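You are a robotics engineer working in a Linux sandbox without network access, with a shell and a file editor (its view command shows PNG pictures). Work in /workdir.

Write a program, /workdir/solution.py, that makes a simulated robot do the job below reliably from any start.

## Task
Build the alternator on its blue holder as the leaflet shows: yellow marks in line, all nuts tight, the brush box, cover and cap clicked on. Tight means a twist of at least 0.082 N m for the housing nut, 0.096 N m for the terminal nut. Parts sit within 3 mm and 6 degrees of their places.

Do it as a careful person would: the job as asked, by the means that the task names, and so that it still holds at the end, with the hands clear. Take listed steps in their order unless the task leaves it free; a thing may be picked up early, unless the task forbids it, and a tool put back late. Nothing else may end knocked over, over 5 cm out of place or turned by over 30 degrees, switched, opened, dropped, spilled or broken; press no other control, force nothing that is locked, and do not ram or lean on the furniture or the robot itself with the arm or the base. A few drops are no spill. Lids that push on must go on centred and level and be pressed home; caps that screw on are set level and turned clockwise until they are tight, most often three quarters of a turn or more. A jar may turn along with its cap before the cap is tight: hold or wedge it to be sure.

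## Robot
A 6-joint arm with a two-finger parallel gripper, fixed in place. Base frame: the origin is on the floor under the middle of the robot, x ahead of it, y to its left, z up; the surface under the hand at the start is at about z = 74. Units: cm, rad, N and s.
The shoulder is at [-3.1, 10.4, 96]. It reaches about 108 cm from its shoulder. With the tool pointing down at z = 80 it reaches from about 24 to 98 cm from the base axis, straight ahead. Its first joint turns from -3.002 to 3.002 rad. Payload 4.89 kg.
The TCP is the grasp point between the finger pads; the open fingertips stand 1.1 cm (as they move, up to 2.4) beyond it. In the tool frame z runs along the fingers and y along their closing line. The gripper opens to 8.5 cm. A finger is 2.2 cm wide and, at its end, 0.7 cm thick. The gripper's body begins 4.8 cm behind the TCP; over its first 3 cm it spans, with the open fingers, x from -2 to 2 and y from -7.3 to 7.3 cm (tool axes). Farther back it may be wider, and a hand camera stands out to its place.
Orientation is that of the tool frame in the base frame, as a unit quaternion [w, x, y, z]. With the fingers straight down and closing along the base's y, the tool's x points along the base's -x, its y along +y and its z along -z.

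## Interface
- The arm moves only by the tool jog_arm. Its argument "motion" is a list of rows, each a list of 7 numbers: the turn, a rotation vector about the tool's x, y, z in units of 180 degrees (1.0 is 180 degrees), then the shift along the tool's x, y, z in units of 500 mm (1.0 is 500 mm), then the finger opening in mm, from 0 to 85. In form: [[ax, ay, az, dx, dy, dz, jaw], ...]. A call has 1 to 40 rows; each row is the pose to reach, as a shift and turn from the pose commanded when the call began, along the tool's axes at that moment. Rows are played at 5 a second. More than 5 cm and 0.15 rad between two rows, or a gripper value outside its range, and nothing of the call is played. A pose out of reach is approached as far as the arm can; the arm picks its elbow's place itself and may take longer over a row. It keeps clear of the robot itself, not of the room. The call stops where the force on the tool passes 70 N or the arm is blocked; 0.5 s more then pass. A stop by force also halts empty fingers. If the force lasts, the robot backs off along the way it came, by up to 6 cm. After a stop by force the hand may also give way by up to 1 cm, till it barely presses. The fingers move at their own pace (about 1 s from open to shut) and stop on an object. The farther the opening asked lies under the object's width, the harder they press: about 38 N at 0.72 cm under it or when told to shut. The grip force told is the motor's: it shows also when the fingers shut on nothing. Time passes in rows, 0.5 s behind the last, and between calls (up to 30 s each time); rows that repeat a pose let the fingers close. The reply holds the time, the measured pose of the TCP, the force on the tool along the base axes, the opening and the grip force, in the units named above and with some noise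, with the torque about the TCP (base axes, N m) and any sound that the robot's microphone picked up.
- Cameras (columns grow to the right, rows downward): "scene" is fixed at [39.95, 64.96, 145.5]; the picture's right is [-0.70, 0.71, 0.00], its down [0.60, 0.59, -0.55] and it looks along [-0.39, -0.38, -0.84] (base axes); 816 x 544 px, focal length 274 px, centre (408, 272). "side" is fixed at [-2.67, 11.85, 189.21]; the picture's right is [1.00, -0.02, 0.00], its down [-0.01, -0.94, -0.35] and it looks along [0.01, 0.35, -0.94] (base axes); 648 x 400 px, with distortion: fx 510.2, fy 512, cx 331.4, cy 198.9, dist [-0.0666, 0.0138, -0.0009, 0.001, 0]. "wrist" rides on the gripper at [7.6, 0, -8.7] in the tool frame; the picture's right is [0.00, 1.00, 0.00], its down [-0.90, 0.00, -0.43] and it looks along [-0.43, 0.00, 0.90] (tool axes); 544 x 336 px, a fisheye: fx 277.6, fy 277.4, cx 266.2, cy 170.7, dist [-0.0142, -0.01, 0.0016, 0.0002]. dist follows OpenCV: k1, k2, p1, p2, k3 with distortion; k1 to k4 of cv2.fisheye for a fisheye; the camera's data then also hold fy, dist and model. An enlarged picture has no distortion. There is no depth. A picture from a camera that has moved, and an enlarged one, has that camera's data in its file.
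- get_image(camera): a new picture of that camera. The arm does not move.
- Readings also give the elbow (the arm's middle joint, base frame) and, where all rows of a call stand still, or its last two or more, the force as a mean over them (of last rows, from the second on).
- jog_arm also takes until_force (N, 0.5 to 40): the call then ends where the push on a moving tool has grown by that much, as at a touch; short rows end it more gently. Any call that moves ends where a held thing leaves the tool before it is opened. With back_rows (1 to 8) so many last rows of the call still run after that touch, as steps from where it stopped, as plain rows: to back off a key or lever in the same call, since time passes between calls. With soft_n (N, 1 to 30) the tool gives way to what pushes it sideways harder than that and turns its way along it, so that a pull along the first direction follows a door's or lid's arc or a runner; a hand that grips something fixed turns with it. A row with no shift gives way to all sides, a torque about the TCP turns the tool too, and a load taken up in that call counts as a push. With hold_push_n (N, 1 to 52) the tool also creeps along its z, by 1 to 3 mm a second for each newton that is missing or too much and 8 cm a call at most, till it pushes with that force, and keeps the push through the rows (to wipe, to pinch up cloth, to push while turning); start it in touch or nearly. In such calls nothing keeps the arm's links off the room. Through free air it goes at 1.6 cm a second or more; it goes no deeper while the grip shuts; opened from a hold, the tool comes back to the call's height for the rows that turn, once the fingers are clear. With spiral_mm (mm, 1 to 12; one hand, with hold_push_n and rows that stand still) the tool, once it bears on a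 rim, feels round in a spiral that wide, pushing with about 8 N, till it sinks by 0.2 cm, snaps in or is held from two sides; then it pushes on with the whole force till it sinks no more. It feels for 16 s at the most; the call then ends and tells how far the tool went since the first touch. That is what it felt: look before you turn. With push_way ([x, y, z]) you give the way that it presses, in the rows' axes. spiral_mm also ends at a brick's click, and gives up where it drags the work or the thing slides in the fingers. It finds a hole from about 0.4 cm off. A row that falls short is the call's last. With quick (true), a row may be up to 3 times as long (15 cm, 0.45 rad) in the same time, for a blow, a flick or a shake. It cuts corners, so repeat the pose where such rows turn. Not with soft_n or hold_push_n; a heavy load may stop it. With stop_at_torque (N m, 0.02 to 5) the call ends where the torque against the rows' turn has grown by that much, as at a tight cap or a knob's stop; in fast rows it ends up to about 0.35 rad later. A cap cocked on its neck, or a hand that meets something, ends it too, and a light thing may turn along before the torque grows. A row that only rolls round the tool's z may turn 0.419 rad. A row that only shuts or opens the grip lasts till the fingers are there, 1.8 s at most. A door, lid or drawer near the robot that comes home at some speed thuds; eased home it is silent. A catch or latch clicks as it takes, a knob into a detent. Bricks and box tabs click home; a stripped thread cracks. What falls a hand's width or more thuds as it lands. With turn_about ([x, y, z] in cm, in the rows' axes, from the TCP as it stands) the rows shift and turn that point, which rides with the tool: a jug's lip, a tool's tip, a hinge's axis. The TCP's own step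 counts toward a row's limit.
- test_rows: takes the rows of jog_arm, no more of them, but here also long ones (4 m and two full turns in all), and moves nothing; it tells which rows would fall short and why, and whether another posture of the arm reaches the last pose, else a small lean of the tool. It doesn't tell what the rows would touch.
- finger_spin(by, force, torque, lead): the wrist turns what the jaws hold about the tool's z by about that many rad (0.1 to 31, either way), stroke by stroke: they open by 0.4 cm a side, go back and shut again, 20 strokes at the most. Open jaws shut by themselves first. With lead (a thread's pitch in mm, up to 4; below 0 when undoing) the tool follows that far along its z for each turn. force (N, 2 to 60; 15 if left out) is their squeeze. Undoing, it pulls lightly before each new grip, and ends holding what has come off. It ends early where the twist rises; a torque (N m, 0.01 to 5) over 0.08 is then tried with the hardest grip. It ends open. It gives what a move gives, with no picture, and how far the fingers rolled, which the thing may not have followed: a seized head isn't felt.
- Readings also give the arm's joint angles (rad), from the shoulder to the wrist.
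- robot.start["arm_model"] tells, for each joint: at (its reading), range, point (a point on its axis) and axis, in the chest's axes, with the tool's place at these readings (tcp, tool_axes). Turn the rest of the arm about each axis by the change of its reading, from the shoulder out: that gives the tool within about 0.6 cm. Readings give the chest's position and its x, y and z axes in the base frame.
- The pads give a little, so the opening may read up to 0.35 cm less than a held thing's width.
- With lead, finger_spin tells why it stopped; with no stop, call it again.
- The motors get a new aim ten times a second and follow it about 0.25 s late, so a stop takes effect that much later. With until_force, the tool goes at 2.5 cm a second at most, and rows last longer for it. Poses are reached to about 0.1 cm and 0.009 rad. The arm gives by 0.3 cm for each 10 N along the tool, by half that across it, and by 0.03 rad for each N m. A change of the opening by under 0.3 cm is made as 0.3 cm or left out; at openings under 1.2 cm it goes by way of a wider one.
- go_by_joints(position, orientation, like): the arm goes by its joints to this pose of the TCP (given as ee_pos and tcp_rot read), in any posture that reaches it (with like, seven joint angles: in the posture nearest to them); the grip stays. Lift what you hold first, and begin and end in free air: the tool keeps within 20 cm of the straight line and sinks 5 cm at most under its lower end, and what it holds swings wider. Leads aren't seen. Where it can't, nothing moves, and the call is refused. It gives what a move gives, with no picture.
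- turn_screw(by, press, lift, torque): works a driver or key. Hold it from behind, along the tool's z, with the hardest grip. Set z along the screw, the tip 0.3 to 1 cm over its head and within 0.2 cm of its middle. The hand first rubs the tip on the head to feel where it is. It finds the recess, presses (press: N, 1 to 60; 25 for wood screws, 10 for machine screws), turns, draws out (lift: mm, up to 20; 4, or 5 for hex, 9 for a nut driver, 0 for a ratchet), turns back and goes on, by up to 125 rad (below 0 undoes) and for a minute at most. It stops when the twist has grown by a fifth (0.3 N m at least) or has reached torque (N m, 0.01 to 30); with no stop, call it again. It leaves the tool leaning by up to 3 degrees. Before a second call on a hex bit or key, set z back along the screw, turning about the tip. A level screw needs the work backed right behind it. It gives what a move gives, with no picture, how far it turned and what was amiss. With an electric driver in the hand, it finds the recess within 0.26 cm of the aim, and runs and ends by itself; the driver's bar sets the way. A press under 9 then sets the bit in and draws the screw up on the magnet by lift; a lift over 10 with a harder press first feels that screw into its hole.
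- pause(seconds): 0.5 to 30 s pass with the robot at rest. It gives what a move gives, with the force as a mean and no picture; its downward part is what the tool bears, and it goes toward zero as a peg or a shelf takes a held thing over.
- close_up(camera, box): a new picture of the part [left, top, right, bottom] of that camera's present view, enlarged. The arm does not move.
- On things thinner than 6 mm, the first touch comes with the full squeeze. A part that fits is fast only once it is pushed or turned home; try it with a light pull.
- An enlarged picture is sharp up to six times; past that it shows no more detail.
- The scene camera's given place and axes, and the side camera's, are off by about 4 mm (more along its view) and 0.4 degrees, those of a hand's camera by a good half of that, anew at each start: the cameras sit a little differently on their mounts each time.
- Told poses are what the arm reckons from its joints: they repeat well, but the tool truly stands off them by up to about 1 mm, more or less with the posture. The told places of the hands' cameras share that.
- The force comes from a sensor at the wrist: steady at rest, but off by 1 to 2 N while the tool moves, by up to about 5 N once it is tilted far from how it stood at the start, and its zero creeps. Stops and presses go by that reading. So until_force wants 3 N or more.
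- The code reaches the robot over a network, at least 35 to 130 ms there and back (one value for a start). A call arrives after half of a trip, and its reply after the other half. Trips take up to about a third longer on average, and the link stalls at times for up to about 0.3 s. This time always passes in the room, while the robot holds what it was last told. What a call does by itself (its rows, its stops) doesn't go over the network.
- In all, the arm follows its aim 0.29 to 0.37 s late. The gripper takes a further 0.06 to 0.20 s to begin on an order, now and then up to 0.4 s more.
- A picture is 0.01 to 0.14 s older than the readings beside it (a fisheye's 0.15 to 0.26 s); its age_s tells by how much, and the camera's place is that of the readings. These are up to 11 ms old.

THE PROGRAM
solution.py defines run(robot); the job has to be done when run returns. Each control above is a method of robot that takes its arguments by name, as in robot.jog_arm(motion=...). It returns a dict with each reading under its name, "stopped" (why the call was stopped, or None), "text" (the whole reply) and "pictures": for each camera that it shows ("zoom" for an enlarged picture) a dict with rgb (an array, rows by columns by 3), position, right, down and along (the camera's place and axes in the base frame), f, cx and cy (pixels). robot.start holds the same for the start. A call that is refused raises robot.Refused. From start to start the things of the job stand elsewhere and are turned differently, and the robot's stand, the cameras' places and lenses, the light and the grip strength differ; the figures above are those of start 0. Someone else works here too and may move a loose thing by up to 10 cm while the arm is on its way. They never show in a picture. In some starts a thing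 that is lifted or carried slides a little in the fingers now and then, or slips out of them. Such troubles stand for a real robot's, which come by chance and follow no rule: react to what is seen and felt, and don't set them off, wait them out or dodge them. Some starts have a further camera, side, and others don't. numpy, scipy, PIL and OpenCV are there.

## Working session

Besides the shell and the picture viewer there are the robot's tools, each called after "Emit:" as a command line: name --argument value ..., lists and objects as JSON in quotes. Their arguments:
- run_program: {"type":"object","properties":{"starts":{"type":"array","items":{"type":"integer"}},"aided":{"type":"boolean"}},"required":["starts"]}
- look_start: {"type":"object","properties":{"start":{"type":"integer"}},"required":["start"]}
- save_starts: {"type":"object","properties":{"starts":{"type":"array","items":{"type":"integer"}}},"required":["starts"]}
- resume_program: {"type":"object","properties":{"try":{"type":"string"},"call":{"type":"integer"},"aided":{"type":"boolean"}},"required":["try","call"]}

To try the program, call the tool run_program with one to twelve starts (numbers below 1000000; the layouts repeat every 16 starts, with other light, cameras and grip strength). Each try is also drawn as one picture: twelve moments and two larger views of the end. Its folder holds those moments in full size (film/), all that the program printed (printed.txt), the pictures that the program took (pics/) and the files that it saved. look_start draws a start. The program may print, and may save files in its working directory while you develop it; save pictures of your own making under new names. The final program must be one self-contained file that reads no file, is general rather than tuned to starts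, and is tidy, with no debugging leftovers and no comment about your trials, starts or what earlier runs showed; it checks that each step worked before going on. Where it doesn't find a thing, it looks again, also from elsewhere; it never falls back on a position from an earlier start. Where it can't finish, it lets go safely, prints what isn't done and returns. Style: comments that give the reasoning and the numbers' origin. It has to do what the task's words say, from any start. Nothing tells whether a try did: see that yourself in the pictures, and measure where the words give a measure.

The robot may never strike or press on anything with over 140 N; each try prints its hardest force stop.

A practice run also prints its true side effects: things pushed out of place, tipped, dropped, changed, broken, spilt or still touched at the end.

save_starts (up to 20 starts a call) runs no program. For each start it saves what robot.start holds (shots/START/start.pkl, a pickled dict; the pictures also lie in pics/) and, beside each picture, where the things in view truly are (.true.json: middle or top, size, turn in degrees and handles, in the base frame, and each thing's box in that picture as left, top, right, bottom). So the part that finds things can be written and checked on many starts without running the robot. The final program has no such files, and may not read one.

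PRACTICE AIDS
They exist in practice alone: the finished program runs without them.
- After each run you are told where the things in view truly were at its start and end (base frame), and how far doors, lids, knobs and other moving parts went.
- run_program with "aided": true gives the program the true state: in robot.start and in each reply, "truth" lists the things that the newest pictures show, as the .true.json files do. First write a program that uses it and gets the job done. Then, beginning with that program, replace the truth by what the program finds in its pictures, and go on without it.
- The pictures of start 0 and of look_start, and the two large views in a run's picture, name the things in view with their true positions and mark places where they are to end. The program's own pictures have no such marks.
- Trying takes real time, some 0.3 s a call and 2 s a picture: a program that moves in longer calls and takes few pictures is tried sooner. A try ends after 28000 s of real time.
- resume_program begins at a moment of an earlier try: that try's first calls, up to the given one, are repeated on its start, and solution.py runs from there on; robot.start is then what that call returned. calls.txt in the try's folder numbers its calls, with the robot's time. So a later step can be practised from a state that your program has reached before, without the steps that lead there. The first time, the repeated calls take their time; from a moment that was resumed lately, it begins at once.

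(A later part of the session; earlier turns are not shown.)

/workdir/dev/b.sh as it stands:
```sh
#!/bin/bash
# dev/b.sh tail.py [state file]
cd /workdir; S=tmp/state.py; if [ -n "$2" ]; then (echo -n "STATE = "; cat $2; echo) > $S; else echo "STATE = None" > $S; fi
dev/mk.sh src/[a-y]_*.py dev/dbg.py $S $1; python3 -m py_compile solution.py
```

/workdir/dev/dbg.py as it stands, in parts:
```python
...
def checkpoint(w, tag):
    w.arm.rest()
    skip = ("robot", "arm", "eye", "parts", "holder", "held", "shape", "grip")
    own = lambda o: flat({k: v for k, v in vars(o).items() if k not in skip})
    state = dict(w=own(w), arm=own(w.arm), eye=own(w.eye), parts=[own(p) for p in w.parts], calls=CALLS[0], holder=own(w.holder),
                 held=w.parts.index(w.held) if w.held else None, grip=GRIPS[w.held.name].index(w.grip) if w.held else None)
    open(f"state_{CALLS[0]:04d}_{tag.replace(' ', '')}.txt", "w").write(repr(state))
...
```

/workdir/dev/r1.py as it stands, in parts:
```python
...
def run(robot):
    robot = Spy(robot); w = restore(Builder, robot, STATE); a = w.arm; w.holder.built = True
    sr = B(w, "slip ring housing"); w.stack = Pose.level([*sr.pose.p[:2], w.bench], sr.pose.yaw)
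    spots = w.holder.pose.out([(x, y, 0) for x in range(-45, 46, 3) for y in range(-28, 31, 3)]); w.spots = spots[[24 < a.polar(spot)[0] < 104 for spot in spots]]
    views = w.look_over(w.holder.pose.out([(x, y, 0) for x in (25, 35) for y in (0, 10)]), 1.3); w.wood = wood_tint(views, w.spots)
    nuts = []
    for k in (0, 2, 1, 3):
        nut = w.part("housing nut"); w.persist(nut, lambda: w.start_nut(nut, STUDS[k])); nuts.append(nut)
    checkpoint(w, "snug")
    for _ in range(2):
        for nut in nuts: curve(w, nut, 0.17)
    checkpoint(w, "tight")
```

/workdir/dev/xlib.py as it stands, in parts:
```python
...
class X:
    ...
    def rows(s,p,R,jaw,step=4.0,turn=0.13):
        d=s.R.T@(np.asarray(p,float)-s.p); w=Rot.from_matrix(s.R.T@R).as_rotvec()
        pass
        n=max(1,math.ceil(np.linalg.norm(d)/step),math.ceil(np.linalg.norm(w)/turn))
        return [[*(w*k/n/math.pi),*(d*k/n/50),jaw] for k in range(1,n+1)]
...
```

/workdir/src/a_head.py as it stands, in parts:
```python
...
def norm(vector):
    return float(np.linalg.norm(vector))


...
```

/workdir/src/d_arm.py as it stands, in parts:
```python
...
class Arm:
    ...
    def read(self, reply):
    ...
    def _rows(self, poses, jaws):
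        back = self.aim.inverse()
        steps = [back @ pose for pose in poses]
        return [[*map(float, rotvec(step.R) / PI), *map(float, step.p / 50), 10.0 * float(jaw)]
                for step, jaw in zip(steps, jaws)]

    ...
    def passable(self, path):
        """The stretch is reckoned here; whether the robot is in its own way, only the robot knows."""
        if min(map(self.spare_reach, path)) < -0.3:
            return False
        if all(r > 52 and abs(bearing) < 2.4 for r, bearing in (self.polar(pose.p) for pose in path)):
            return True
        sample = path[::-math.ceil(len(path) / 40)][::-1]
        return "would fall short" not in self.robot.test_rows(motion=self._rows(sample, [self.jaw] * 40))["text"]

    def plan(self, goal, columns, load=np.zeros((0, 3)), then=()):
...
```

```bash
cd /workdir; cat src/f_scout.py src/c_vision.py
```

```text
# ------------------------------------------------------------------------------------------
# Scouting: the holder, the camera's true place, the parts and all else on the bench
# ------------------------------------------------------------------------------------------

SURVEY_HEIGHT = 34.0    # clear of the leaflet, which is 26 cm tall
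LEAFLET_SAFE = 28.0


class Scout:
    """Arm and eye, with what they know of the bench."""

    def __init__(self, robot):
        self.robot = robot
        self.arm = Arm(robot)
        self.eye = Eye(robot, self.arm)
        self.bench = 74.0
        self.holder = Part("holder")
        self.parts = [Part(name) for name in LOOKS for _ in range(4 if name == "housing nut" else 1)]
        # Columns for all that is no part of this job.  Until it is charted, it may be anywhere.
        self.others = np.array([[0.0, 0.0, 200.0, self.bench + LEAFLET_SAFE]])
        self.spots = self.wood = None
        self.held = self.in_hand = None     # the part in the fingers, and its pose in the tool frame

    def standing(self, but=None):
        return [part for part in [self.holder] + self.parts if part.pose and part not in (but, self.held)]

    def columns(self, but=None):
        return np.vstack([self.others] + [part.columns() for part in self.standing(but)])

    def plan(self, goal, then=()):
        load = self.in_hand.out(self.held.shape.underside()) if self.held else np.zeros((0, 3))
        # Someone may have moved a loose part by 10 cm: long ways keep that far from the tall ones if they can.
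        doubts = [[*part.pose.p[:2], part.size + 10, part.pose.p[2] + part.height] for part in self.standing()
                  if part.height > 8 and not part.built and norm((goal.p - self.arm.aim.p)[:2]) > 20]
        return (doubts and self.arm.plan(goal, np.vstack([self.columns(), doubts]), load, then)
                or self.arm.plan(goal, self.columns(), load, then))

    def go(self, goal):
        self.arm.follow(self.plan(goal))

    def go_to_any(self, goals):
        """To the first of the goals that the arm has a way to.  Tells whether there was one."""
        for goal in goals:
            path = self.arm.reaches(goal) and self.plan(goal)
            if path:
                self.arm.follow(path)
                return True
        return False

    def drawn_back(self, hand, opening=WIDE_OPEN):
        """The hand, drawn back along its fingers until it is 2 cm clear of everything."""
        points, columns = hand_points(round(opening, 1), 1.5), self.columns()
        for _ in range(30):
            if lift_needed(hand.out(points), columns) < 0.05:
                break
            hand = hand @ Pose((0, 0, -1.0))
        return hand

    def find_holder(self):
        arm, pictures = self.arm, self.robot.start["pictures"]
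        for swing in (0.7, -1.4, 0.7):
            for spot in itertools.islice(blue_spots(pictures, arm.shoulder, self.bench), 3):
                hand = arm.rolled(spot + SURVEY_HEIGHT * UP, 1.3)
                if self.go_to_any([hand.shifted(4 * hand.R[:, 0])]):
                    view = self.eye.look(spot, 19)
                    score, pose = find(self.holder.shape, view, spot, 8.0)
                    note("holder", self.holder, pose, view, score)  #D
                    if score > 0.6:
                        self.holder.pose = pose
                        return
            # The arm itself may have hidden it from the fixed cameras.
            self.go_to_any([self.lookout(55, arm.polar(arm.tool.p)[1] + swing, 0.0)])
            pictures = {name: self.robot.get_image(camera=name)["pictures"][name] for name in pictures}
        raise Trouble("the blue holder was not found")

    def lookout(self, radius, bearing, roll):
        foot = (self.arm.shoulder + radius * heading(bearing)) * [1, 1, 0]
        return self.arm.rolled(foot + (self.bench + SURVEY_HEIGHT) * UP, roll)

    def look_over(self, spots, roll):
        """Views of all those spots of the bench, from as few places as will do."""
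        arm = self.arm
        middle = arm.polar(spots.mean(0))[1]
        hands = [self.lookout(r, middle + a, roll) for r in (49, 58, 67, 76) for a in np.arange(-1.0, 1.01, 0.1)]
        sees = np.array([self.eye.takes_in(hand, spots) for hand in hands])
        chosen, todo = [], sees.any(0)
        while todo.sum() > 0.015 * len(spots):
            # Spots that few places show come first, or they would each need one of their own.
            best = np.argmax((sees[:, todo] / sees[:, todo].sum(0)).sum(1))
            chosen.append(hands[best])
            todo &= ~sees[best]
        chosen.sort(key=lambda hand: arm.polar(hand.p)[1])
        if chosen and norm(chosen[0].p - arm.tool.p) > norm(chosen[-1].p - arm.tool.p):
            chosen.reverse()
        arm.jaw, views = WIDE_OPEN, []
        for hand in chosen:
            r, bearing = arm.polar(hand.p)
            if self.go_to_any([hand, self.lookout(r + 8, bearing, roll)]):
                views += self.eye.look_around()
        for k, view in enumerate(views): dump(f"s{CALLS[0]:04d}_{k:02d}", view)  #D
        if not views:
            raise Trouble("the bench could not be looked over")
        return views

    def taken(self, but=None):
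        """Circles in which no missing part need be looked for."""
        # The rotor's body stands high enough for a small part to lie beneath it.
        return np.vstack([[[*self.holder.pose.out([x, 0, 0])[:2], 5.4] for x in (-4, 0, 4)]]
                         + [[[*part.pose.p[:2], 1.5]] if part.name == "rotor" else part.footprint(0.35)
                            for part in self.standing(but)])

    def read_bench(self, views):
        chart = Chart(views, self.holder.pose, self.spots, self.wood)
        for part in self.parts:
            part.pose = None
        for part in self.parts:
            part.pose = chart.pick(part.name, self.taken())
        known = np.vstack([self.taken()] + [part.footprint(1.2) for part in self.standing()])
        others = chart.obstacles(known)
        # Beyond the bench's front edge no wood shows either, but nothing stands there.
        self.others = others[np.linalg.norm(others[:, :2] - self.arm.shoulder[:2], axis=1) > 24]
        say("missing", [part.name for part in self.parts if not part.pose])  #D

    def survey(self):
        self.find_holder()
        # The kit is laid out within an arm's length of its holder.
        spots = self.holder.pose.out([(x, y, 0) for x in range(-45, 46, 3) for y in range(-28, 31, 3)])
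        self.spots = spots[[24 < self.arm.polar(spot)[0] < 104 for spot in spots]]
        views = self.look_over(self.spots, 1.3)
        self.wood = wood_tint(views, self.spots)
        self.read_bench(views)
        self.calibrate()
        for view in views:
            view.correct(self.eye.fix)
        self.read_bench(views)

    def search_for(self, part):
        """Looks for a part that is not where it was: first nearby, from two sides, then everywhere."""
        areas = [self.spots]
        if part.pose:
            steps = np.arange(-12.0, 12.1, 3.0)
            last = part.pose.p * [1, 1, 0] + self.bench * UP
            areas.insert(0, last + [(x, y, 0) for x in steps for y in steps if math.hypot(x, y) < 13.5])
        for spots in areas:
            views = []
            for roll in (-1.3, 1.3):
                views += self.look_over(spots, roll)
                pose = Chart(views, self.holder.pose, spots, self.wood).pick(part.name, self.taken(but=part))
                say("search", part.name, pose and pose.p)  #D
                if pose:
                    part.pose = pose
                    return
        raise GiveUp(f"the {part.name} was not found")

    def calibrate(self):
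        """Finds the holder's exact pose, and how the camera really sits on the hand."""
        arm, holder = self.arm, self.holder
        views = []
        # Opposite rolls tell the camera's offset, two heights its aim, two distances its roll.
        for roll, height, back in ((2.35, 12, 0), (0.8, 24, -4), (-0.8, 12, 4), (-2.35, 24, 2)):
            hand = arm.rolled(holder.pose.p + height * UP, roll)
            self.go(self.drawn_back(hand.shifted(hand.R[:, 0] * (back - 4))))
            arm.rest()
            views.append(self.eye.look(holder.pose.p + 3 * UP, 9.0))
        # Pictures do not tell the camera's height over the fingertips; a touch on the ring does.
        arm.jaw = 0.0
        around = np.vstack([self.columns(but=holder), holder.columns()[holder.columns()[:, 3] > self.bench + 3.7]])
        spots = [holder.pose @ hand_pose(3.48 * heading(a) + (3.52 + tip_reach(0)) * UP, yaw)
                 for a in every(PI / 4) for yaw in every(PI / 4)]
        spot = max(filter(arm.reaches, spots), key=lambda spot: gap(spot.out(hand_points(0.0)), around)
                   - 0.1 * abs(arm.roll(spot) - arm.roll(arm.tool)))
        self.go(spot.raised(2.0))
        if arm.feel(spot.raised(-1.0), 4.0, 0.15):
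            raise GiveUp("the holder's ring was not felt")
        self.bench = holder.pose.p[2] + arm.tool.p[2] - spot.p[2]
        arm.move(spot.raised(4.0))
        # Only its two unlike pins tell the holder's ends apart, so both ways round are tried.
        fits = []
        for flip in (0.0, PI):
            pose, fix = Pose.level([*holder.pose.p[:2], self.bench], holder.pose.yaw + flip), Pose()
            for view in views:
                view.correct(fix)
            for windows in ((0.8, 0.5, 0.3, 0.2, 0.12), (0.1, 0.07, 0.05, 0.04)):
                pose, fix = fit(holder.shape, pose, views, (1, 1, 0.01, 0.003, 0.003, 0.1), windows, fix=fix)
            fits.append((np.mean([support(holder.shape, pose, view) for view in views]), pose, fix))
        score, holder.pose, self.eye.fix = max(fits, key=lambda entry: entry[0])
        say("calibrated", [round(entry[0], 3) for entry in fits], holder.pose.p, holder.pose.yaw, self.eye.fix.p, rotvec(self.eye.fix.R))  #D
        if score < 0.5:
            raise GiveUp("the holder could not be measured")


# ------------------------------------------------------------------------------------------
# Vision: outlines are searched for in a picture, then fitted to its edges
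# ------------------------------------------------------------------------------------------

def tip_reach(opening):
    """How far the fingertips stand beyond the TCP.  They swing on links 5.7 cm long."""
    return math.sqrt(5.7 ** 2 - (opening / 2 - 0.55) ** 2) - 3.25


def camera_pose(picture):
    axes = np.array([picture[k] for k in ("right", "down", "along")], float).T
    return Pose(picture["position"], turn(rotvec(axes)))


class View:
    """A picture without distortion, and where the hand was when it was taken."""

    def __init__(self, picture, tool=None, opening=0.0, fix=None):
        self.rgb = np.asarray(picture["rgb"])
        self.f, self.centre = picture["f"], np.array([picture["cx"], picture["cy"]])
        self.told = self.camera = camera_pose(picture)
        self.tool, self.opening = tool, opening
        if fix:
            self.correct(fix)
        # The root evens out the contrast of dark and bright parts.
        self.image = cv2.GaussianBlur(np.sqrt(self.rgb.astype(np.float32) / 255), (0, 0), 1.0)

    def correct(self, fix):
        """`fix` shifts and turns the camera from its told place, along the tool's axes."""
        mount = Pose(self.told.p, self.tool.R)
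        self.camera = mount @ fix @ mount.inverse() @ self.told

    def project(self, points):
        q = self.camera.into(points)
        return q[..., :2] / np.maximum(q[..., 2:], 1e-3) * self.f + self.centre

    def scale(self, point):
        """Pixels to a cm at that point."""
        return self.f / max(self.camera.into(point)[2], 1.0)

    def on_plane(self, pixel, z):
        ray = np.append((np.asarray(pixel, float) - self.centre) / self.f, 1.0) @ self.camera.R.T
        return self.camera.p + ray * (z - self.camera.p[2]) / ray[2]

    def shows(self, points, margin=4):
        """Whether points lie in the picture and not behind a finger (2.2 cm wide)."""
        pixels = self.project(points)
        free = ((pixels > margin) & (pixels < np.array(self.rgb.shape[1::-1]) - 1 - margin)).all(-1)
        if self.tool:
            q, eye = self.tool.into(points), self.tool.into(self.camera.p)
            # The sight line crosses the fingers' near and far faces; does it meet one between?
            shares = [(x - q[..., 0]) / np.maximum(eye[0] - q[..., 0], 1e-3) for x in (-1.15, 1.15)]
            tip = tip_reach(self.opening) + 0.05
            below = (q[..., 2] - tip) / np.maximum(q[..., 2] - eye[2], 1e-3)
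            first, last = np.maximum(np.maximum(shares[0], below), 0), shares[1]
            ends = [q + share[..., None] * (eye - q) for share in (first, last)]
            aside = [np.abs(end[..., 1]) - self.opening / 2 for end in ends]
            free &= ~((last > first) & (aside[0] > -0.08) & (aside[1] < 0.9 + 0.5 * (tip - ends[1][..., 2])))
        return free

    def sample(self, image, points):
        pixels = self.project(points).astype(np.float32)
        return cv2.remap(image, pixels[..., 0], pixels[..., 1], cv2.INTER_LINEAR,
                         borderMode=cv2.BORDER_REPLICATE)

    def edges(self, points, tangents, window):
        """For each point the nearest strong edge across its tangent: normal, offset, strength."""
        pixels = self.project(points)
        along = self.project(points + 0.01 * tangents) - pixels
        along /= np.linalg.norm(along, axis=1, keepdims=True) + 1e-12
        normals = np.c_[-along[:, 1], along[:, 0]]
        steps = np.arange(-window - 2, window + 3)
        profile = 0
        for aside in (-1.5, 0.0, 1.5):
            at = (pixels + aside * along)[:, None] + normals[:, None] * steps[None, :, None]
            at = at.astype(np.float32)
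            profile = profile + cv2.remap(self.image, at[..., 0], at[..., 1], cv2.INTER_LINEAR,
                                          borderMode=cv2.BORDER_REPLICATE) / 3
        slope = np.linalg.norm(profile[:, 2:] - profile[:, :-2], axis=2) / 2
        before, here, after = slope[:, :-2], slope[:, 1:-1], slope[:, 2:]
        peaks = here * (here >= before) * (here >= after)
        best = np.argmax(np.sqrt(peaks) * np.exp(-0.5 * (steps[2:-2] / (0.8 * window)) ** 2), axis=1)
        a, b, c, strength = (v[np.arange(len(best)), best] for v in (before, here, after, peaks))
        offset = steps[2:-2][best] + np.clip(0.5 * (a - c) / np.minimum(a - 2 * b + c, -1e-9), -0.5, 0.5)
        # The wood's grain stays under 0.005 a pixel; the parts' edges have 0.02 and more.
        return normals, offset, np.clip((strength - 0.004) / 0.012, 0, 1)


def visible_edges(shape, pose, view):
    points, tangents = shape.seen_from(pose.into(view.camera.p))
    points, tangents = pose.out(points), tangents @ pose.R.T
    free = view.shows(points)
    return points[free], tangents[free], len(free)


def support(shape, pose, view):
    """The share of the outline in view that lies on an edge of the picture, within 0.3 mm."""
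    points, tangents, count = visible_edges(shape, pose, view)
    if len(points) < 0.25 * count:
        return 0.0
    near = max(1.3, 0.03 * view.scale(points.mean(0)))
    _, offset, strength = view.edges(points, tangents, math.ceil(near) + 2)
    return float(np.mean(strength * (np.abs(offset) < near)))


def fit(shape, start, views, slack, windows=(0.2, 0.12, 0.07, 0.05, 0.04), axes=np.eye(3), fix=None):
    """Moves the outline onto the edges of the views, by robust least squares.

    `slack` tells how far the pose may be off: three shifts and three turns along `axes`.  With
    `fix`, the camera's place on the hand is fitted too, and returned with the pose."""
    pivot = shape.points.mean(0)
    slack = np.r_[slack, [0.3] * 3 + [0.006] * 3] if fix else np.array(slack, float)
    slack = np.maximum(slack, 1e-6)
    total, pose = np.zeros(len(slack)), start
    for window in windows:
        rows, misses, weights, scales = [], [], [], []
        for view in views:
            points, tangents, _ = visible_edges(shape, pose, view)
            if len(points) < 5:
                continue
            reach = max(3, round(window * view.scale(points.mean(0))))
            normals, offset, strength = view.edges(points, tangents, reach)
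            q = view.camera.into(points)
            grad = view.f / q[:, 2:] * np.c_[normals, -(normals * q[:, :2]).sum(1) / q[:, 2]]
            push = grad @ view.camera.R.T
            row = [push @ axes, np.cross(points - pose.out(pivot), push) @ axes]
            if fix:
                row += [-push @ view.tool.R, -np.cross(points - view.camera.p, push) @ view.tool.R]
            rows.append(np.hstack(row))
            misses.append(offset)
            weights.append(strength)
            scales.append(np.full(len(offset), max(0.8, reach / 4)))
        if not rows:
            break
        rows, misses = np.vstack(rows), np.concatenate(misses)
        weights, scales = np.concatenate(weights), np.concatenate(scales)
        step = np.zeros(len(slack))
        for _ in range(6):
            # Neighbouring points err together, so each counts as if it were good to 3 pixels.
            w = weights / (1 + ((misses - rows @ step) / scales) ** 2) / 3.0 ** 2
            step = np.linalg.solve(rows.T @ (rows * w[:, None]) + np.diag(slack ** -2),
                                   rows.T @ (w * misses) - total / slack ** 2)
        total += step
        R = turn(axes @ step[3:6]) @ pose.R
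        pose = Pose(pose.out(pivot) + axes @ step[:3] - R @ pivot, R)
        if fix:
            fix = fix @ Pose(step[6:9], turn(step[9:]))
            for view in views:
                view.correct(fix)
    return (pose, fix) if fix else pose


def edge_field(view, centre, z, cell, half):
    """The edges of the picture, seen from above in the plane z, as doubled angles."""
    grid = np.arange(-half, half + 1) * cell
    points = np.dstack([*np.meshgrid(centre[0] + grid, centre[1] + grid), np.full((len(grid),) * 2, z)])
    blur = 0.5 * cell * view.scale([centre[0], centre[1], z])
    image = view.sample(cv2.GaussianBlur(view.image, (0, 0), blur) if blur > 1 else view.image, points)
    gx, gy = (cv2.Sobel(image, cv2.CV_32F, *d, scale=1 / 8) for d in ((1, 0), (0, 1)))
    field = np.dstack([(gx * gx - gy * gy).sum(2), 2 * (gx * gy).sum(2)])
    # Every clear edge counts alike, so that a glint does not outweigh a whole outline.
    field *= (view.shows(points, 1) / ((gx * gx + gy * gy).sum(2) + 0.02 ** 2))[..., None]
    return cv2.GaussianBlur(field.astype(np.float32), (0, 0), 0.6)


def search(shape, view, centre, radius, count=3, cell=None):
    """The likeliest upright poses of a shape within `radius` of `centre`."""
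    size = np.linalg.norm(shape.points[:, :2], axis=1).max()
    cell = cell or max(0.04 + 0.018 * size, 1.0 / view.scale(centre))
    reach = math.ceil(radius / cell)
    pad = math.ceil((size + 1.2) / cell)
    turns = math.ceil(shape.period * size / (2 * cell)) if shape.period else 1
    base = np.median(shape.points[:, 2])
    fields, width = {}, 2 * reach + 1
    scores = np.zeros((turns, width, width), np.float32)
    for k in range(turns):
        pose = Pose.level(centre, k * shape.period / turns)
        points, tangents = shape.seen_from(pose.into(view.camera.p))
        # Each point is looked up in the plane nearest to its height, as the camera sees it there.
        layers = centre[2] + base + 1.5 * np.round((points[:, 2] - base) / 1.5)
        eye = view.camera.p
        ends = [eye + (p - eye) * ((layers - eye[2]) / (p[:, 2] - eye[2]))[:, None]
                for p in (pose.out(points), pose.out(points + 0.01 * tangents))]
        angles = 2 * np.arctan2(*(ends[1] - ends[0])[:, 1::-1].T)
        cells = np.clip(np.round((ends[0] - centre)[:, :2] / cell).astype(int), -pad, pad) + pad
        score = np.zeros((width, width, 2), np.float32)
        for z, (i, j), way in zip(layers, cells, -np.c_[np.cos(angles), np.sin(angles)].astype(np.float32)):
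            if z not in fields:
                fields[z] = edge_field(view, centre, z, cell, reach + pad)
            score += fields[z][j:j + width, i:i + width] * way
        scores[k] = score.sum(2) / len(points)
    found = []
    for _ in range(count):
        k, j, i = np.unravel_index(np.argmax(scores), scores.shape)
        found.append(Pose.level(centre + np.array([i - reach, j - reach, 0]) * cell, k * shape.period / turns))
        scores[np.arange(k - 3, k + 4) % turns, max(j - 3, 0):j + 4, max(i - 3, 0):i + 4] = -1
    return found


ON_BENCH = (1.0, 1.0, 0.08, 0, 0, 0.2)      # a part on the bench stands level; its height is known to 1 mm


def find(shape, view, centre, radius):
    """The best fitting upright pose near `centre`, with its support."""
    poses = [fit(shape, pose, [view], ON_BENCH) for pose in search(shape, view, centre, radius)]
    return max(((support(shape, pose, view), pose) for pose in poses), key=lambda pair: pair[0])
```

```bash
cd /workdir; cat src/b_shapes.py src/c_wmap.py
```

```text
# ------------------------------------------------------------------------------------------
# Outlines: the edges of each part that show in a picture
# ------------------------------------------------------------------------------------------

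class Shape:
    """Edge points with their tangents, and the upright tubes that may hide them."""

    def __init__(self, spacing, period=2 * PI):
        self.spacing = spacing
        self.period = period            # the turn after which it looks the same; 0 if round
        self.points, self.tangents = np.zeros((0, 3)), np.zeros((0, 3))
        self.walls, self.solids, self.bulk = [], [], []

    def _add(self, points, tangents):
        self.points = np.vstack([self.points, points])
        self.tangents = np.vstack([self.tangents, tangents])
        return self

    def ring(self, r, z, at=(0, 0), middle=0.0, span=2 * PI):
        n = max(math.ceil(r * span / self.spacing), math.ceil(2 * span))
        a = middle + span * ((np.arange(n) + 0.5) / n - 0.5)
        return self._add(np.c_[at[0] + r * np.cos(a), at[1] + r * np.sin(a), np.full(n, z)],
                         np.c_[-np.sin(a), np.cos(a), np.zeros(n)])

    def lines(self, corners, z, closed=True):
        corners = np.c_[np.array(corners, float), np.full(len(corners), z)]
        for a, b in zip(corners, np.roll(corners, -1, axis=0) if closed else corners[1:]):
            n = math.ceil(norm(b - a) / self.spacing)
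            self._add(a + np.outer((np.arange(n) + 0.5) / n, b - a),
                      np.tile((b - a) / norm(b - a), (n, 1)))
        return self

    def wall(self, r, low, high, at=(0, 0)):
        """An upright cylinder, of which the two flanks show."""
        self.walls.append((np.array(at, float), r, low, high))
        return self

    def solid(self, r, low, high, at=(0, 0), bore=-1.0):
        self.solids.append((np.array(at, float), r, bore, low, high))
        return self.column(r, high, at)

    def column(self, r, top, at=(0, 0)):
        """Room that the hand has to keep out of."""
        self.bulk.append((at[0], at[1], r, top))
        return self

    def columns(self, pose):
        bulk = np.array(self.bulk)
        tops = pose.out(bulk[:, [0, 1, 3]])
        return np.c_[tops[:, :2], bulk[:, 2], tops[:, 2]]

    def underside(self):
        return np.array([[x, y, 0] + r * heading(k * PI / 4) for x, y, r, _ in self.bulk for k in range(8)])

    def seen_from(self, eye):
        """The edge points that the part itself leaves free to an eye in its own frame."""
        points, tangents = [self.points], [self.tangents]
        for at, r, low, high in self.walls:
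            way = eye[:2] - at
            z = np.linspace(low, high, max(3, math.ceil((high - low) / self.spacing / 1.5)))
            for side in (-1, 1):
                a = math.atan2(way[1], way[0]) + side * math.acos(min(1.0, r / norm(way)))
                points.append(np.c_[np.tile(at + r * heading(a)[:2], (len(z), 1)), z])
                tangents.append(np.tile(UP, (len(z), 1)))
        points, tangents = np.vstack(points), np.vstack(tangents)
        slope = (eye[:2] - points[:, :2]) / np.maximum(eye[2] - points[:, 2:], 0.1)
        free = np.ones(len(points), bool)
        for at, r, bore, low, high in self.solids:
            # The sight line climbs through the tube's height from `first` to `last`.
            first, last = np.maximum(low - points[:, 2], 0.05), high - points[:, 2]
            foot = points[:, :2] - at
            nearest = np.clip(-(foot * slope).sum(1) / ((slope ** 2).sum(1) + 1e-9),
                              first, np.maximum(first, last))
            off = [np.linalg.norm(foot + slope * t[:, None], axis=1) for t in (nearest, first, last)]
            free &= ~((last > first) & (off[0] < r - 0.01) & (np.maximum(off[1], off[2]) > bore + 0.01))
        return points[free], tangents[free]


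STUD_ANGLES = np.radians([45.0, 135.0, -141.9, -38.1])
STUDS = [6.155 * heading(a)[:2] for a in STUD_ANGLES]
TERMINAL = np.array([3.345, -1.355])    # the copper stud; the rectifier's peg mirrors it
PEG = TERMINAL * [-1, 1]
REGULATOR_AT = np.array([0.0, -3.64])


def holder_shape():
    s = Shape(0.35)
    s.ring(4.165, 3.52).ring(2.8, 3.52).ring(4.165, 0.59).ring(2.8, 0.59).solid(4.165, 0, 3.52, bore=2.8)
    s.lines([(9.48, 5.49), (-9.48, 5.49), (-9.48, -5.49), (9.48, -5.49)], 0.57)
    for x, r, tip in ((7.2, 0.47, 0.236), (-6.8, 0.307, 0.153)):
        at = (x, 0)
        s.ring(0.79, 3.93, at).wall(0.79, 0.8, 3.7, at).solid(0.79, 0, 3.93, at)
        s.ring(tip, 6.19, at).wall(r, 4.1, 5.5, at).solid(r, 0, 5.9, at).column(r, 6.2, at)
    for x in np.linspace(-8.7, 8.7, 16):
        for y in np.linspace(-4.7, 4.7, 9):
            if abs(x) > 8 or abs(y) > 4:
                s.column(0.9, 1.0 if abs(x) > 7 and abs(y) > 3 else 0.6, (x, y))    # bolts in the corners
    return s


def drive_end_shape():
    s = Shape(0.3)
    s.ring(5.41, 3.39).ring(5.175, 3.39).solid(5.41, 0.3, 3.39, bore=4.7)
    s.ring(2.25, 1.67).ring(1.91, 1.67).ring(0.97, 0.31).solid(2.25, 0, 1.67, bore=1.85)
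    for x, hole, end in ((7.2, 0.496, 1.12), (-6.8, 0.33, 0.96)):
        s.ring(hole, 1.59, (x, 0)).ring(end, 1.59, (x, 0), 0 if x > 0 else PI, 2.2)
        s.column(end, 1.6, (x, 0)).column(1.7, 1.6, (0.8 * x, 0))
    for at in STUDS:
        s.wall(0.28, 4.0, 9.4, at).ring(0.19, 9.83, at).solid(0.28, 2, 9.7, at).column(0.8, 3.4, at)
    return s


def slip_ring_end_shape():
    s = Shape(0.22)
    s.ring(1.456, 4.62).ring(0.85, 4.62).solid(1.456, 0, 4.62, bore=0.85).column(5.41, 3.55)
    for a, span in ((0, 0.8), (PI / 2, 1.0), (PI, 0.8), (-PI / 2, 1.25)):
        s.ring(5.39, 3.55, middle=a + (0.06 * math.cos(a)), span=span)
    for a, at in zip(STUD_ANGLES, STUDS):
        s.ring(0.34, 3.55, at).ring(0.745, 3.55, at, a, 2.4).column(0.8, 3.55, at)
    s.wall(0.284, 3.8, 9.6, TERMINAL).ring(0.21, 10.0, TERMINAL).solid(0.284, 0, 9.85, TERMINAL)
    s.wall(0.244, 3.7, 4.6, PEG)
    for x in (-1.1, 1.1):
        s.wall(0.19, 3.7, 4.4, REGULATOR_AT + [x, 0])
    return s


def rectifier_shape():
    s = Shape(0.2)
    s.ring(2.38, 0.87, middle=PI / 2, span=3.3).ring(4.585, 0.87, middle=PI / 2, span=3.3)
    s.ring(0.84, 1.87, TERMINAL).ring(0.34, 1.87, TERMINAL).solid(0.84, 0, 1.87, TERMINAL)
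    s.ring(0.84, 0.76, PEG).ring(0.3, 0.76, PEG).column(0.84, 0.8, PEG)
    for a in np.linspace(-0.1, PI + 0.1, 11):
        s.column(1.2, 1.2, 3.5 * heading(a))
    for k in range(6):
        diode = 3.095 * heading(PI / 2 + (k - 2.5) * 0.544)
        s.ring(0.583, 1.0, diode).ring(0.42, 1.18, diode)
    return s


def regulator_shape():
    s = Shape(0.1, PI)
    s.lines([(1.7, 0.695), (-1.7, 0.695), (-1.7, -0.695), (1.7, -0.695)], 0.895).solid(0.78, 0, 1.7)
    for x in (-1.1, 1.1):
        s.ring(0.238, 0.895, (x, 0)).column(0.9, 0.9, (x, 0))
    for k in range(4):
        for side in (-0.05, 0.05):
            x = (k - 1.5) * 0.298 + side
            s.lines([(x, -0.5), (x, 0.5)], 1.94, closed=False)
    return s


def brush_box_shape():
    s = Shape(0.1)
    s.ring(1.14, 1.9).ring(1.14, 0.0).wall(1.14, 0.2, 1.6).solid(1.14, 0, 1.9).solid(0.85, 0, 1.6, (0, -1.7))
    s.lines([(0.8, -1.1), (0.8, -2.557), (-0.8, -2.557), (-0.8, -1.1)], 1.63, closed=False)
    for x in (-1, 1):
        s.lines([(x * 0.265, -1.17), (x * 0.531, -1.17), (x * 0.531, -2.35), (x * 0.265, -2.35)], 1.765)
    return s


def cover_shape():
    s = Shape(0.3)
    s.ring(5.196, 3.42).ring(5.196, 0.0).solid(5.196, 0, 3.42)
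    s.ring(1.683, 3.42).ring(1.683, 4.4).ring(1.5, 4.63).solid(1.683, 0, 4.4)
    s.spacing = 0.12    # the hole and the mark are all that tell how it is turned
    s.ring(0.76, 3.42, TERMINAL)
    return s.lines([(0.46, -3.9), (-0.46, -3.9), (-0.46, -5.12), (0.46, -5.12)], 3.42)


def nut_shape(flats, height):
    s = Shape(0.07, PI / 3)
    s.lines([flats / math.sqrt(3) * heading(PI / 6 + k * PI / 3)[:2] for k in range(6)], height - 0.09)
    return s.ring(0.369, height).ring(flats / 2, 0.0).solid(flats / 2, 0, height - 0.09)


def bearing_shape(outer, seal_out, seal_in, bore, height):
    s = Shape(0.15, 0)
    for r in (outer, seal_out, seal_in, bore):
        s.ring(r, height)
    return s.column(outer, height)


def stator_shape():
    s = Shape(0.35, 0)
    s.ring(4.99, 3.41).ring(4.99, 1.0).ring(3.836, 3.41).ring(3.836, 1.0).wall(4.99, 1.1, 3.3)
    s.ring(4.564, 4.34).ring(3.983, 4.34)
    return s.solid(4.99, 1.0, 3.41, bore=3.836).solid(4.564, 0, 4.34, bore=3.983)


def rotor_shape():
    s = Shape(0.12, 0)
    s.ring(0.36, 13.79).wall(0.591, 9.7, 13.3).solid(0.591, 8.7, 13.5)
    s.ring(0.881, 9.51).ring(0.881, 8.7).solid(0.881, 8.7, 9.51)
    s.spacing = 0.4
    return s.ring(3.7, 7.8).wall(3.74, 4.8, 7.2).column(3.8, 8.7)


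def cap_shape():
    s = Shape(0.08, 0).ring(0.447, 1.524).ring(0.745, 1.22).ring(0.745, 0.06).wall(0.745, 0.1, 1.1)
    return s.solid(0.745, 0, 1.22).solid(0.55, 0, 1.42)


def bush_shape():
    s = Shape(0.1, 0).ring(1.042, 2.325).ring(0.338, 2.325).ring(1.042, 1.61).ring(0.674, 0.05)
    return s.wall(0.674, 0.1, 1.4).solid(1.042, 1.61, 2.325).solid(0.674, 0, 1.61)


def sleeve_shape():
    return Shape(0.12, 0).ring(1.642, 0.85).ring(0.979, 0.85).ring(1.642, 0.02).solid(1.642, 0, 0.85)


SHAPES = {
    "holder": holder_shape(),
    "drive end housing": drive_end_shape(),
    "large bearing": bearing_shape(1.724, 1.479, 1.0, 0.754, 1.06),
    "stator": stator_shape(),
    "rotor": rotor_shape(),
    "small bearing": bearing_shape(1.376, 1.19, 0.821, 0.633, 0.76),
    "sleeve": sleeve_shape(),
    "slip ring housing": slip_ring_end_shape(),
    "housing nut": nut_shape(1.19, 1.11),
    "rectifier": rectifier_shape(),
    "regulator": regulator_shape(),
    "brush box": brush_box_shape(),
    "cover": cover_shape(),
    "bush": bush_shape(),
    "terminal nut": nut_shape(1.41, 0.9),
    "cap": cap_shape(),
}


# ------------------------------------------------------------------------------------------
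# The bench from above: colours tell where to look for each part, and what stands in the way
# ------------------------------------------------------------------------------------------

LOG = []  #D
WOOD, GREY, PALE, DARK, BRASS, COPPER, RED, BLUE = range(8)

# For each part, plainest first: the height of its face, the radius from which on the bench is
# bare, and rings round its axis: (colour, inner radius, outer radius, share of that colour).
LOOKS = {
    "slip ring housing": (3.5, 7.2, [(PALE, 1.2, 5.3, 1.0)]),
    "drive end housing": (2.5, 7.2, [(PALE, 1.0, 5.3, 0.7)]),
    "cover": (3.5, 6.2, [(DARK, 0.0, 5.1, 0.9)]),
    "stator": (4.2, 6.0, [(COPPER, 3.95, 4.6, 0.8)]),
    "rectifier": (1.0, 5.4, [(GREY, 2.4, 4.6, 0.5), (RED, 2.6, 3.6, 0.1), (WOOD, 0.0, 1.8, 0.8)]),
    "rotor": (8.3, 4.8, [(GREY, 0.0, 3.6, 1.0), (DARK, 2.4, 3.6, 0.25)]),
    "regulator": (1.0, 2.5, [(BLUE, 0.0, 1.7, 0.5)]),
    "bush": (1.8, 1.9, [(RED, 0.0, 0.9, 1.0)]),
    "brush box": (1.8, 3.3, [(COPPER, 0.0, 1.2, 1.0)]),
    "large bearing": (1.0, 2.5, [(GREY, 0.8, 1.7, 1.0), (DARK, 1.1, 1.4, 0.3), (PALE, 0.8, 1.7, 0.15)]),
    "sleeve": (0.8, 2.4, [(GREY, 1.0, 1.6, 0.7)]),
    "small bearing": (0.8, 2.1, [(RED, 0.7, 1.3, 0.7)]),
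    "housing nut": (0.8, 1.5, [(BRASS, 0.0, 0.7, 0.55)]),
    "cap": (1.0, 1.6, [(DARK, 0.0, 0.7, 0.8)]),
    "terminal nut": (0.8, 1.6, [(COPPER, 0.0, 0.8, 0.3)]),
}


def ramp(value, zero, one):
    return np.clip((value - zero) / (one - zero), 0, 1)


def tints(view):
    """Red over green, blue over green and brightness, as logarithms: a cast only shifts them."""
    logs = np.log(cv2.GaussianBlur(view.rgb.astype(np.float32), (0, 0), 0.8) + 6)
    return np.dstack([logs[..., 0] - logs[..., 1], logs[..., 2] - logs[..., 1], logs[..., 1]])


def wood_tint(views, spots):
    """Most of the spots are bare bench, so their median is the wood."""
    return np.median(np.vstack([view.sample(tints(view), spots[None])[view.shows(spots[None])]
                                for view in views]), axis=0)


def colour_maps(view, wood):
    """How far each pixel is of each colour.  Sheen pales a colour but keeps its hue."""
    red, blue, light = (tints(view) - wood).transpose(2, 0, 1)
    bare = np.hypot(red, blue) < 0.06
    light = light - (np.median(light[bare]) if bare.mean() > 0.02 else 0)     # exposure varies
    red, blue = red + 0.165, blue - 0.185                                       # wood against steel
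    depth, hue = np.hypot(red, blue), np.degrees(np.arctan2(-blue, red))

    def of_hue(middle, half, least):
        return ramp(np.abs(hue - middle), half + 5, half - 3) * ramp(depth, 0.7 * least, least)

    # Where red is overexposed, copper turns yellow.
    unclipped = ramp(cv2.GaussianBlur(view.rgb[..., 0], (0, 0), 0.8).astype(np.float32), 240, 220)

    # Seen from straight above, copper gleams in the wood's own colour, but brighter than its grain gets.
    coarse = np.clip(128 + 80 * light[::4, ::4], 0, 255).astype(np.uint8)
    around = cv2.resize(cv2.medianBlur(coarse, 15), light.shape[::-1]) / 80 - 1.6
    gleam = ramp(light - around, 0.12, 0.2) * of_hue(47, 16, 0.12)
    grey = ramp(depth, 0.13, 0.08)
    # Wooden blocks are of a deeper colour than the bench, or brighter for their depth.
    bench = of_hue(47, 14, 0.12) * ramp(depth + 0.22 * np.maximum(light, -0.2), 0.41, 0.36)
    return np.dstack([bench * (1 - gleam), grey, grey * ramp(light, -0.25, 0.1), grey * ramp(light, 0.0, -0.25),
                      of_hue(80, 16, 0.25) * unclipped, np.maximum(of_hue(42, 16, 0.48), 0.5 * gleam),
                      of_hue(0, 16, 0.22), of_hue(-125, 35, 0.25)]).astype(np.float32)


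def blue_spots(pictures, shoulder, height):
    """Places within reach where a fixed camera shows a blue patch amid wood, the likeliest first."""
    grid = np.arange(-100.0, 100.0)
    points = np.dstack([*np.meshgrid(grid, grid), np.full((200, 200), height + 1.5)])
    away = np.linalg.norm((points - shoulder)[..., :2], axis=2)
    score = np.zeros(away.shape)
    for name in set(pictures) - {"wrist"}:
        view = View(pictures[name])
        red, green, blue = np.log(view.sample(view.rgb, points).astype(np.float32) + 8).transpose(2, 0, 1)
        shown = view.shows(points).astype(np.float32)
        patch = cv2.GaussianBlur(shown * (blue - red > 0.35) * (blue - green > 0.08), (0, 0), 4)
        wood = cv2.GaussianBlur(shown * (red - blue > 0.15) * (red > green), (0, 0), 12)
        score += patch * (0.05 + wood) * (away > 35) * (away < 90)
    while score.max() > 0.04:
        best = points[np.unravel_index(score.argmax(), score.shape)]
        yield best - 1.5 * UP
        score[np.linalg.norm(points - best, axis=2) < 14] = 0


class Chart:
    """Views from several places, laid over one another in the holder's frame."""

    CELL = 0.2

    def __init__(self, views, frame, spots, wood):
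        self.views, self.frame = views, frame
        self.colours = [colour_maps(view, wood) for view in views]
        self.bare = [cv2.erode(cv2.medianBlur(np.ascontiguousarray(colours[..., WOOD]), 5), np.ones((7, 7)))
                     for colours in self.colours]
        spots = frame.into(spots)
        self.low, self.high = np.round(spots.min(0)) - 12, np.round(spots.max(0)) + 12
        self.planes = {}
        self.tops = self.carve()
        # The leaflet, with its pictures of parts, and the wall are all that is both tall and wide.
        tall = cv2.morphologyEx((self.tops > 25).astype(np.uint8), cv2.MORPH_OPEN, np.ones((3, 3)))
        _, labels, stats, _ = cv2.connectedComponentsWithStats(tall)
        self.walls = (tall > 0) & (stats[labels, cv2.CC_STAT_AREA] > 150)
        self.from_walls = cv2.resize(cv2.distanceTransform((~self.walls).astype(np.uint8), cv2.DIST_L2, 5),
                                     self.grid(0.0, self.CELL).shape[1::-1])

    def grid(self, z, cell):
        x, y = np.meshgrid(*(np.arange(a + cell / 2, b, cell) for a, b in zip(self.low[:2], self.high[:2])))
        return self.frame.out(np.dstack([x, y, np.full(x.shape, z)]))

    def plane(self, z):
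        """The mean colours at a height, and where any of the views shows bare bench through it."""
        if z not in self.planes:
            points = self.grid(z, self.CELL)
            total, weights, empty = 0, 0.01, 0
            for view, colours, bare in zip(self.views, self.colours, self.bare):
                way = view.camera.p - points
                weight = view.shows(points) * way[..., 2] ** 2 / (way ** 2).sum(2)
                total += weight[..., None] * np.dstack([view.sample(colours[..., k:k + 4], points) for k in (0, 4)])
                weights += weight
                empty = np.maximum(empty, (weight > 0) * view.sample(bare, points))
            self.planes[z] = total / weights[..., None], empty
        return self.planes[z]

    def inside(self, circles, cell):
        """The cells of the grid that lie in any of the circles (x, y, radius)."""
        mask = np.zeros(self.grid(0.0, cell).shape[:2], np.uint8)
        for x, y, radius in circles:
            middle = (self.frame.into([x, y, self.frame.p[2]]) - self.low)[:2] / cell - 0.5
            cv2.circle(mask, [int(v) for v in 16 * middle], int(16 * radius / cell), 1, -1, shift=4)
        return mask

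    def ring_mean(self, image, inner, outer):
        steps = np.arange(-round(outer / self.CELL), round(outer / self.CELL) + 1) * self.CELL
        r = np.hypot(*np.meshgrid(steps, steps))
        ring = ((r >= inner) & (r <= outer)).astype(np.float32)
        return cv2.filter2D(image.astype(np.float32), -1, ring / ring.sum())

    def likely_places(self, name, taken):
        """The places whose colours suit the part best, outside the taken circles (x, y, radius)."""
        z, clear, rings = LOOKS[name]
        colours, empty = self.plane(z)
        points = self.grid(0.0, self.CELL)
        known = self.inside(taken, self.CELL)
        # A part stands by itself, and no view sees the bench through its face.
        around = self.ring_mean(np.maximum(np.maximum(empty, known), 0.5 * (self.from_walls < 1.5)), clear, clear + 0.8)
        score = (self.from_walls > 0.6 * clear) * (1 - known) * ramp(around, *((0.2, 0.5) if clear > 4 else (0.6, 0.9)))
        score *= ramp(self.ring_mean(1 - empty, *rings[0][1:3]), 0.2, 0.7 * rings[0][3] + 0.2)
        for colour, inner, outer, share in rings:
            mean = self.ring_mean(colours[..., colour] * (1 - known * (z < 5)), inner, outer)
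            score *= ramp(mean, 0, share) * (0.95 + 0.05 * mean)
        while score.max() > 0.1:
            best = np.unravel_index(score.argmax(), score.shape)
            yield float(score[best]), points[best]
            score[np.linalg.norm(points - points[best], axis=2) < max(2.0, rings[0][2])] = 0

    def pick(self, name, taken):
        """The best pose for the part by colours and outline together, or None."""
        best, choice = 0.15, None
        for _, (colours, place) in zip(range(12), self.likely_places(name, taken)):
            if colours > best:
                outline, pose = self.check(name, place)
                LOG.append((name, colours, outline, place))  #D
                if outline > 0.45 and colours * outline > best:
                    best, choice = colours * outline, pose
        return choice

    def check(self, name, place):
        """Fits the part's outline near a place, in the best views of it."""
        shape = SHAPES[name]
        points = place + shape.points
        views = [view for view in self.views if view.shows(points).mean() > 0.85]
        views = sorted(views, key=lambda view: norm((view.camera.p - place)[:2]))[:3]
        if not views:
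            return 0.0, None
        reach = 0.6 + 0.2 * np.abs(shape.points[:, :2]).max()
        poses = [fit(shape, pose, views[:1], ON_BENCH) for pose in search(shape, views[0], place, reach, 2)]
        # The views disagree by a few mm until the camera is calibrated, so each fits on its own.
        scores = [np.mean([support(shape, fit(shape, pose, [view], ON_BENCH, (0.3, 0.15, 0.08)), view)
                           for view in views]) for pose in poses]
        return max(scores), poses[int(np.argmax(scores))]

    def carve(self):
        """How high things stand on each square cm: all room is free through which bare wood shows."""
        layers = [self.grid(z, 1.0) for z in np.arange(0.5, 28.0)]
        free, shown = np.zeros(np.shape(layers)[:3], bool), False
        for view, bare in zip(self.views, self.bare):
            for k, layer in enumerate(layers):
                free[k] |= view.shows(layer) & (view.sample(bare, layer) > 0.8)
            shown |= view.shows(layers[0], 12)
        shown = cv2.erode(shown.astype(np.uint8), np.ones((5, 5)))
        tops = (np.cumprod(~free, axis=0).sum(0) * shown).astype(np.uint8)
        # Brown pictures on the leaflet pass for wood and cut slits into it; those are filled.
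        return np.where(tops > 0, cv2.morphologyEx(tops, cv2.MORPH_CLOSE, np.ones((5, 5))), 0)

    def obstacles(self, known):
        """Columns for all that stands outside the known circles.  Mere fringes of those are dropped."""
        rest = (self.tops > 0) * (1 - self.inside(known, 1.0))
        rest = (rest > 0) & (cv2.dilate(cv2.erode(rest, np.ones((2, 2))), np.ones((3, 3))) > 0)
        feet, tops = self.grid(0.0, 1.0), self.tops.astype(float)
        # No wood shows above the leaflet, so its slope is added here: it leans back by 30 degrees.
        y = self.frame.into(feet)[..., 1]
        behind = self.walls & (y > 0)
        if behind.any():
            fronts = np.where(behind, y, np.inf).min(0)[behind.any(0)]
            slope = 1.0 + 1.73 * np.maximum(y - np.percentile(fronts, 20), 0)
            near = (cv2.dilate(behind.astype(np.uint8), np.ones((1, 13))) > 0) & (slope > 1)
            tops = np.where(behind, slope, np.where(near, np.minimum(tops, slope), tops))
        return np.c_[feet[rest][:, :2], np.full(rest.sum(), 0.7), (feet[..., 2] + tops)[rest]]
```

```bash
cd /workdir; python3 - <<'E'
import re
p='src/d_arm.py'; s=open(p).read()
s=s.replace('''        sample = path[::-math.ceil(len(path) / 40)][::-1]
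        return "would fall short" not in self.robot.test_rows(motion=self._rows(sample, [self.jaw] * 40))["text"]
''','''        rows = np.array(self._rows(path[::-math.ceil(len(path) / 40)][::-1], [self.jaw] * 40))
        # The test takes turns literally, so past 180 degrees they must go on instead of flipping over.
        for last, row in zip(rows, rows[1:]):
            if last[:3] @ row[:3] < -0.25:
                row[:3] *= 1 - 2 / norm(row[:3])
        return "would fall short" not in self.robot.test_rows(motion=rows.tolist())["text"]
''')
open(p,'w').write(s)
p='dev/r1.py'; s=open(p).read()
s=s.replace('''nuts.append(nut)
    checkpoint(w, "snug")''','''nuts.append(nut); checkpoint(w, "nut")
    checkpoint(w, "snug")''')
open(p,'w').write(s)
E
dev/b.sh dev/r1.py runs/015_start0/state_sr.txt; cat dev/mk.sh; ls runs/021_start0 | head -30
```

```text
#!/bin/bash
cd /workdir; cat "$@" > solution.py; python3 -m py_compile solution.py
calls.txt
film
film.png
pics
printed.txt
s0192_00.pk
s0192_01.pk
solution.py
trace.pk
v0197_look_housingnut.jpg
v0197_look_housingnut.pk
v0202_grip_housingnut.jpg
v0202_grip_housingnut.pk
v0213_hand_housingnut.jpg
v0213_hand_housingnut.pk
v0220_look_housingnut.jpg
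v0220_look_housingnut.pk
v0224_grip_housingnut.jpg
v0224_grip_housingnut.pk
v0228_hand_housingnut.jpg
v0228_hand_housingnut.pk
v0230_stud_stud.jpg
v0230_stud_stud.pk
v0255_ver0_housingnut.jpg
v0255_ver0_housingnut.pk
v0255_ver1_housingnut.jpg
v0255_ver1_housingnut.pk
v0259_look_housingnut.jpg
v0259_look_housingnut.pk
v0264_grip_housingnut.jpg
```

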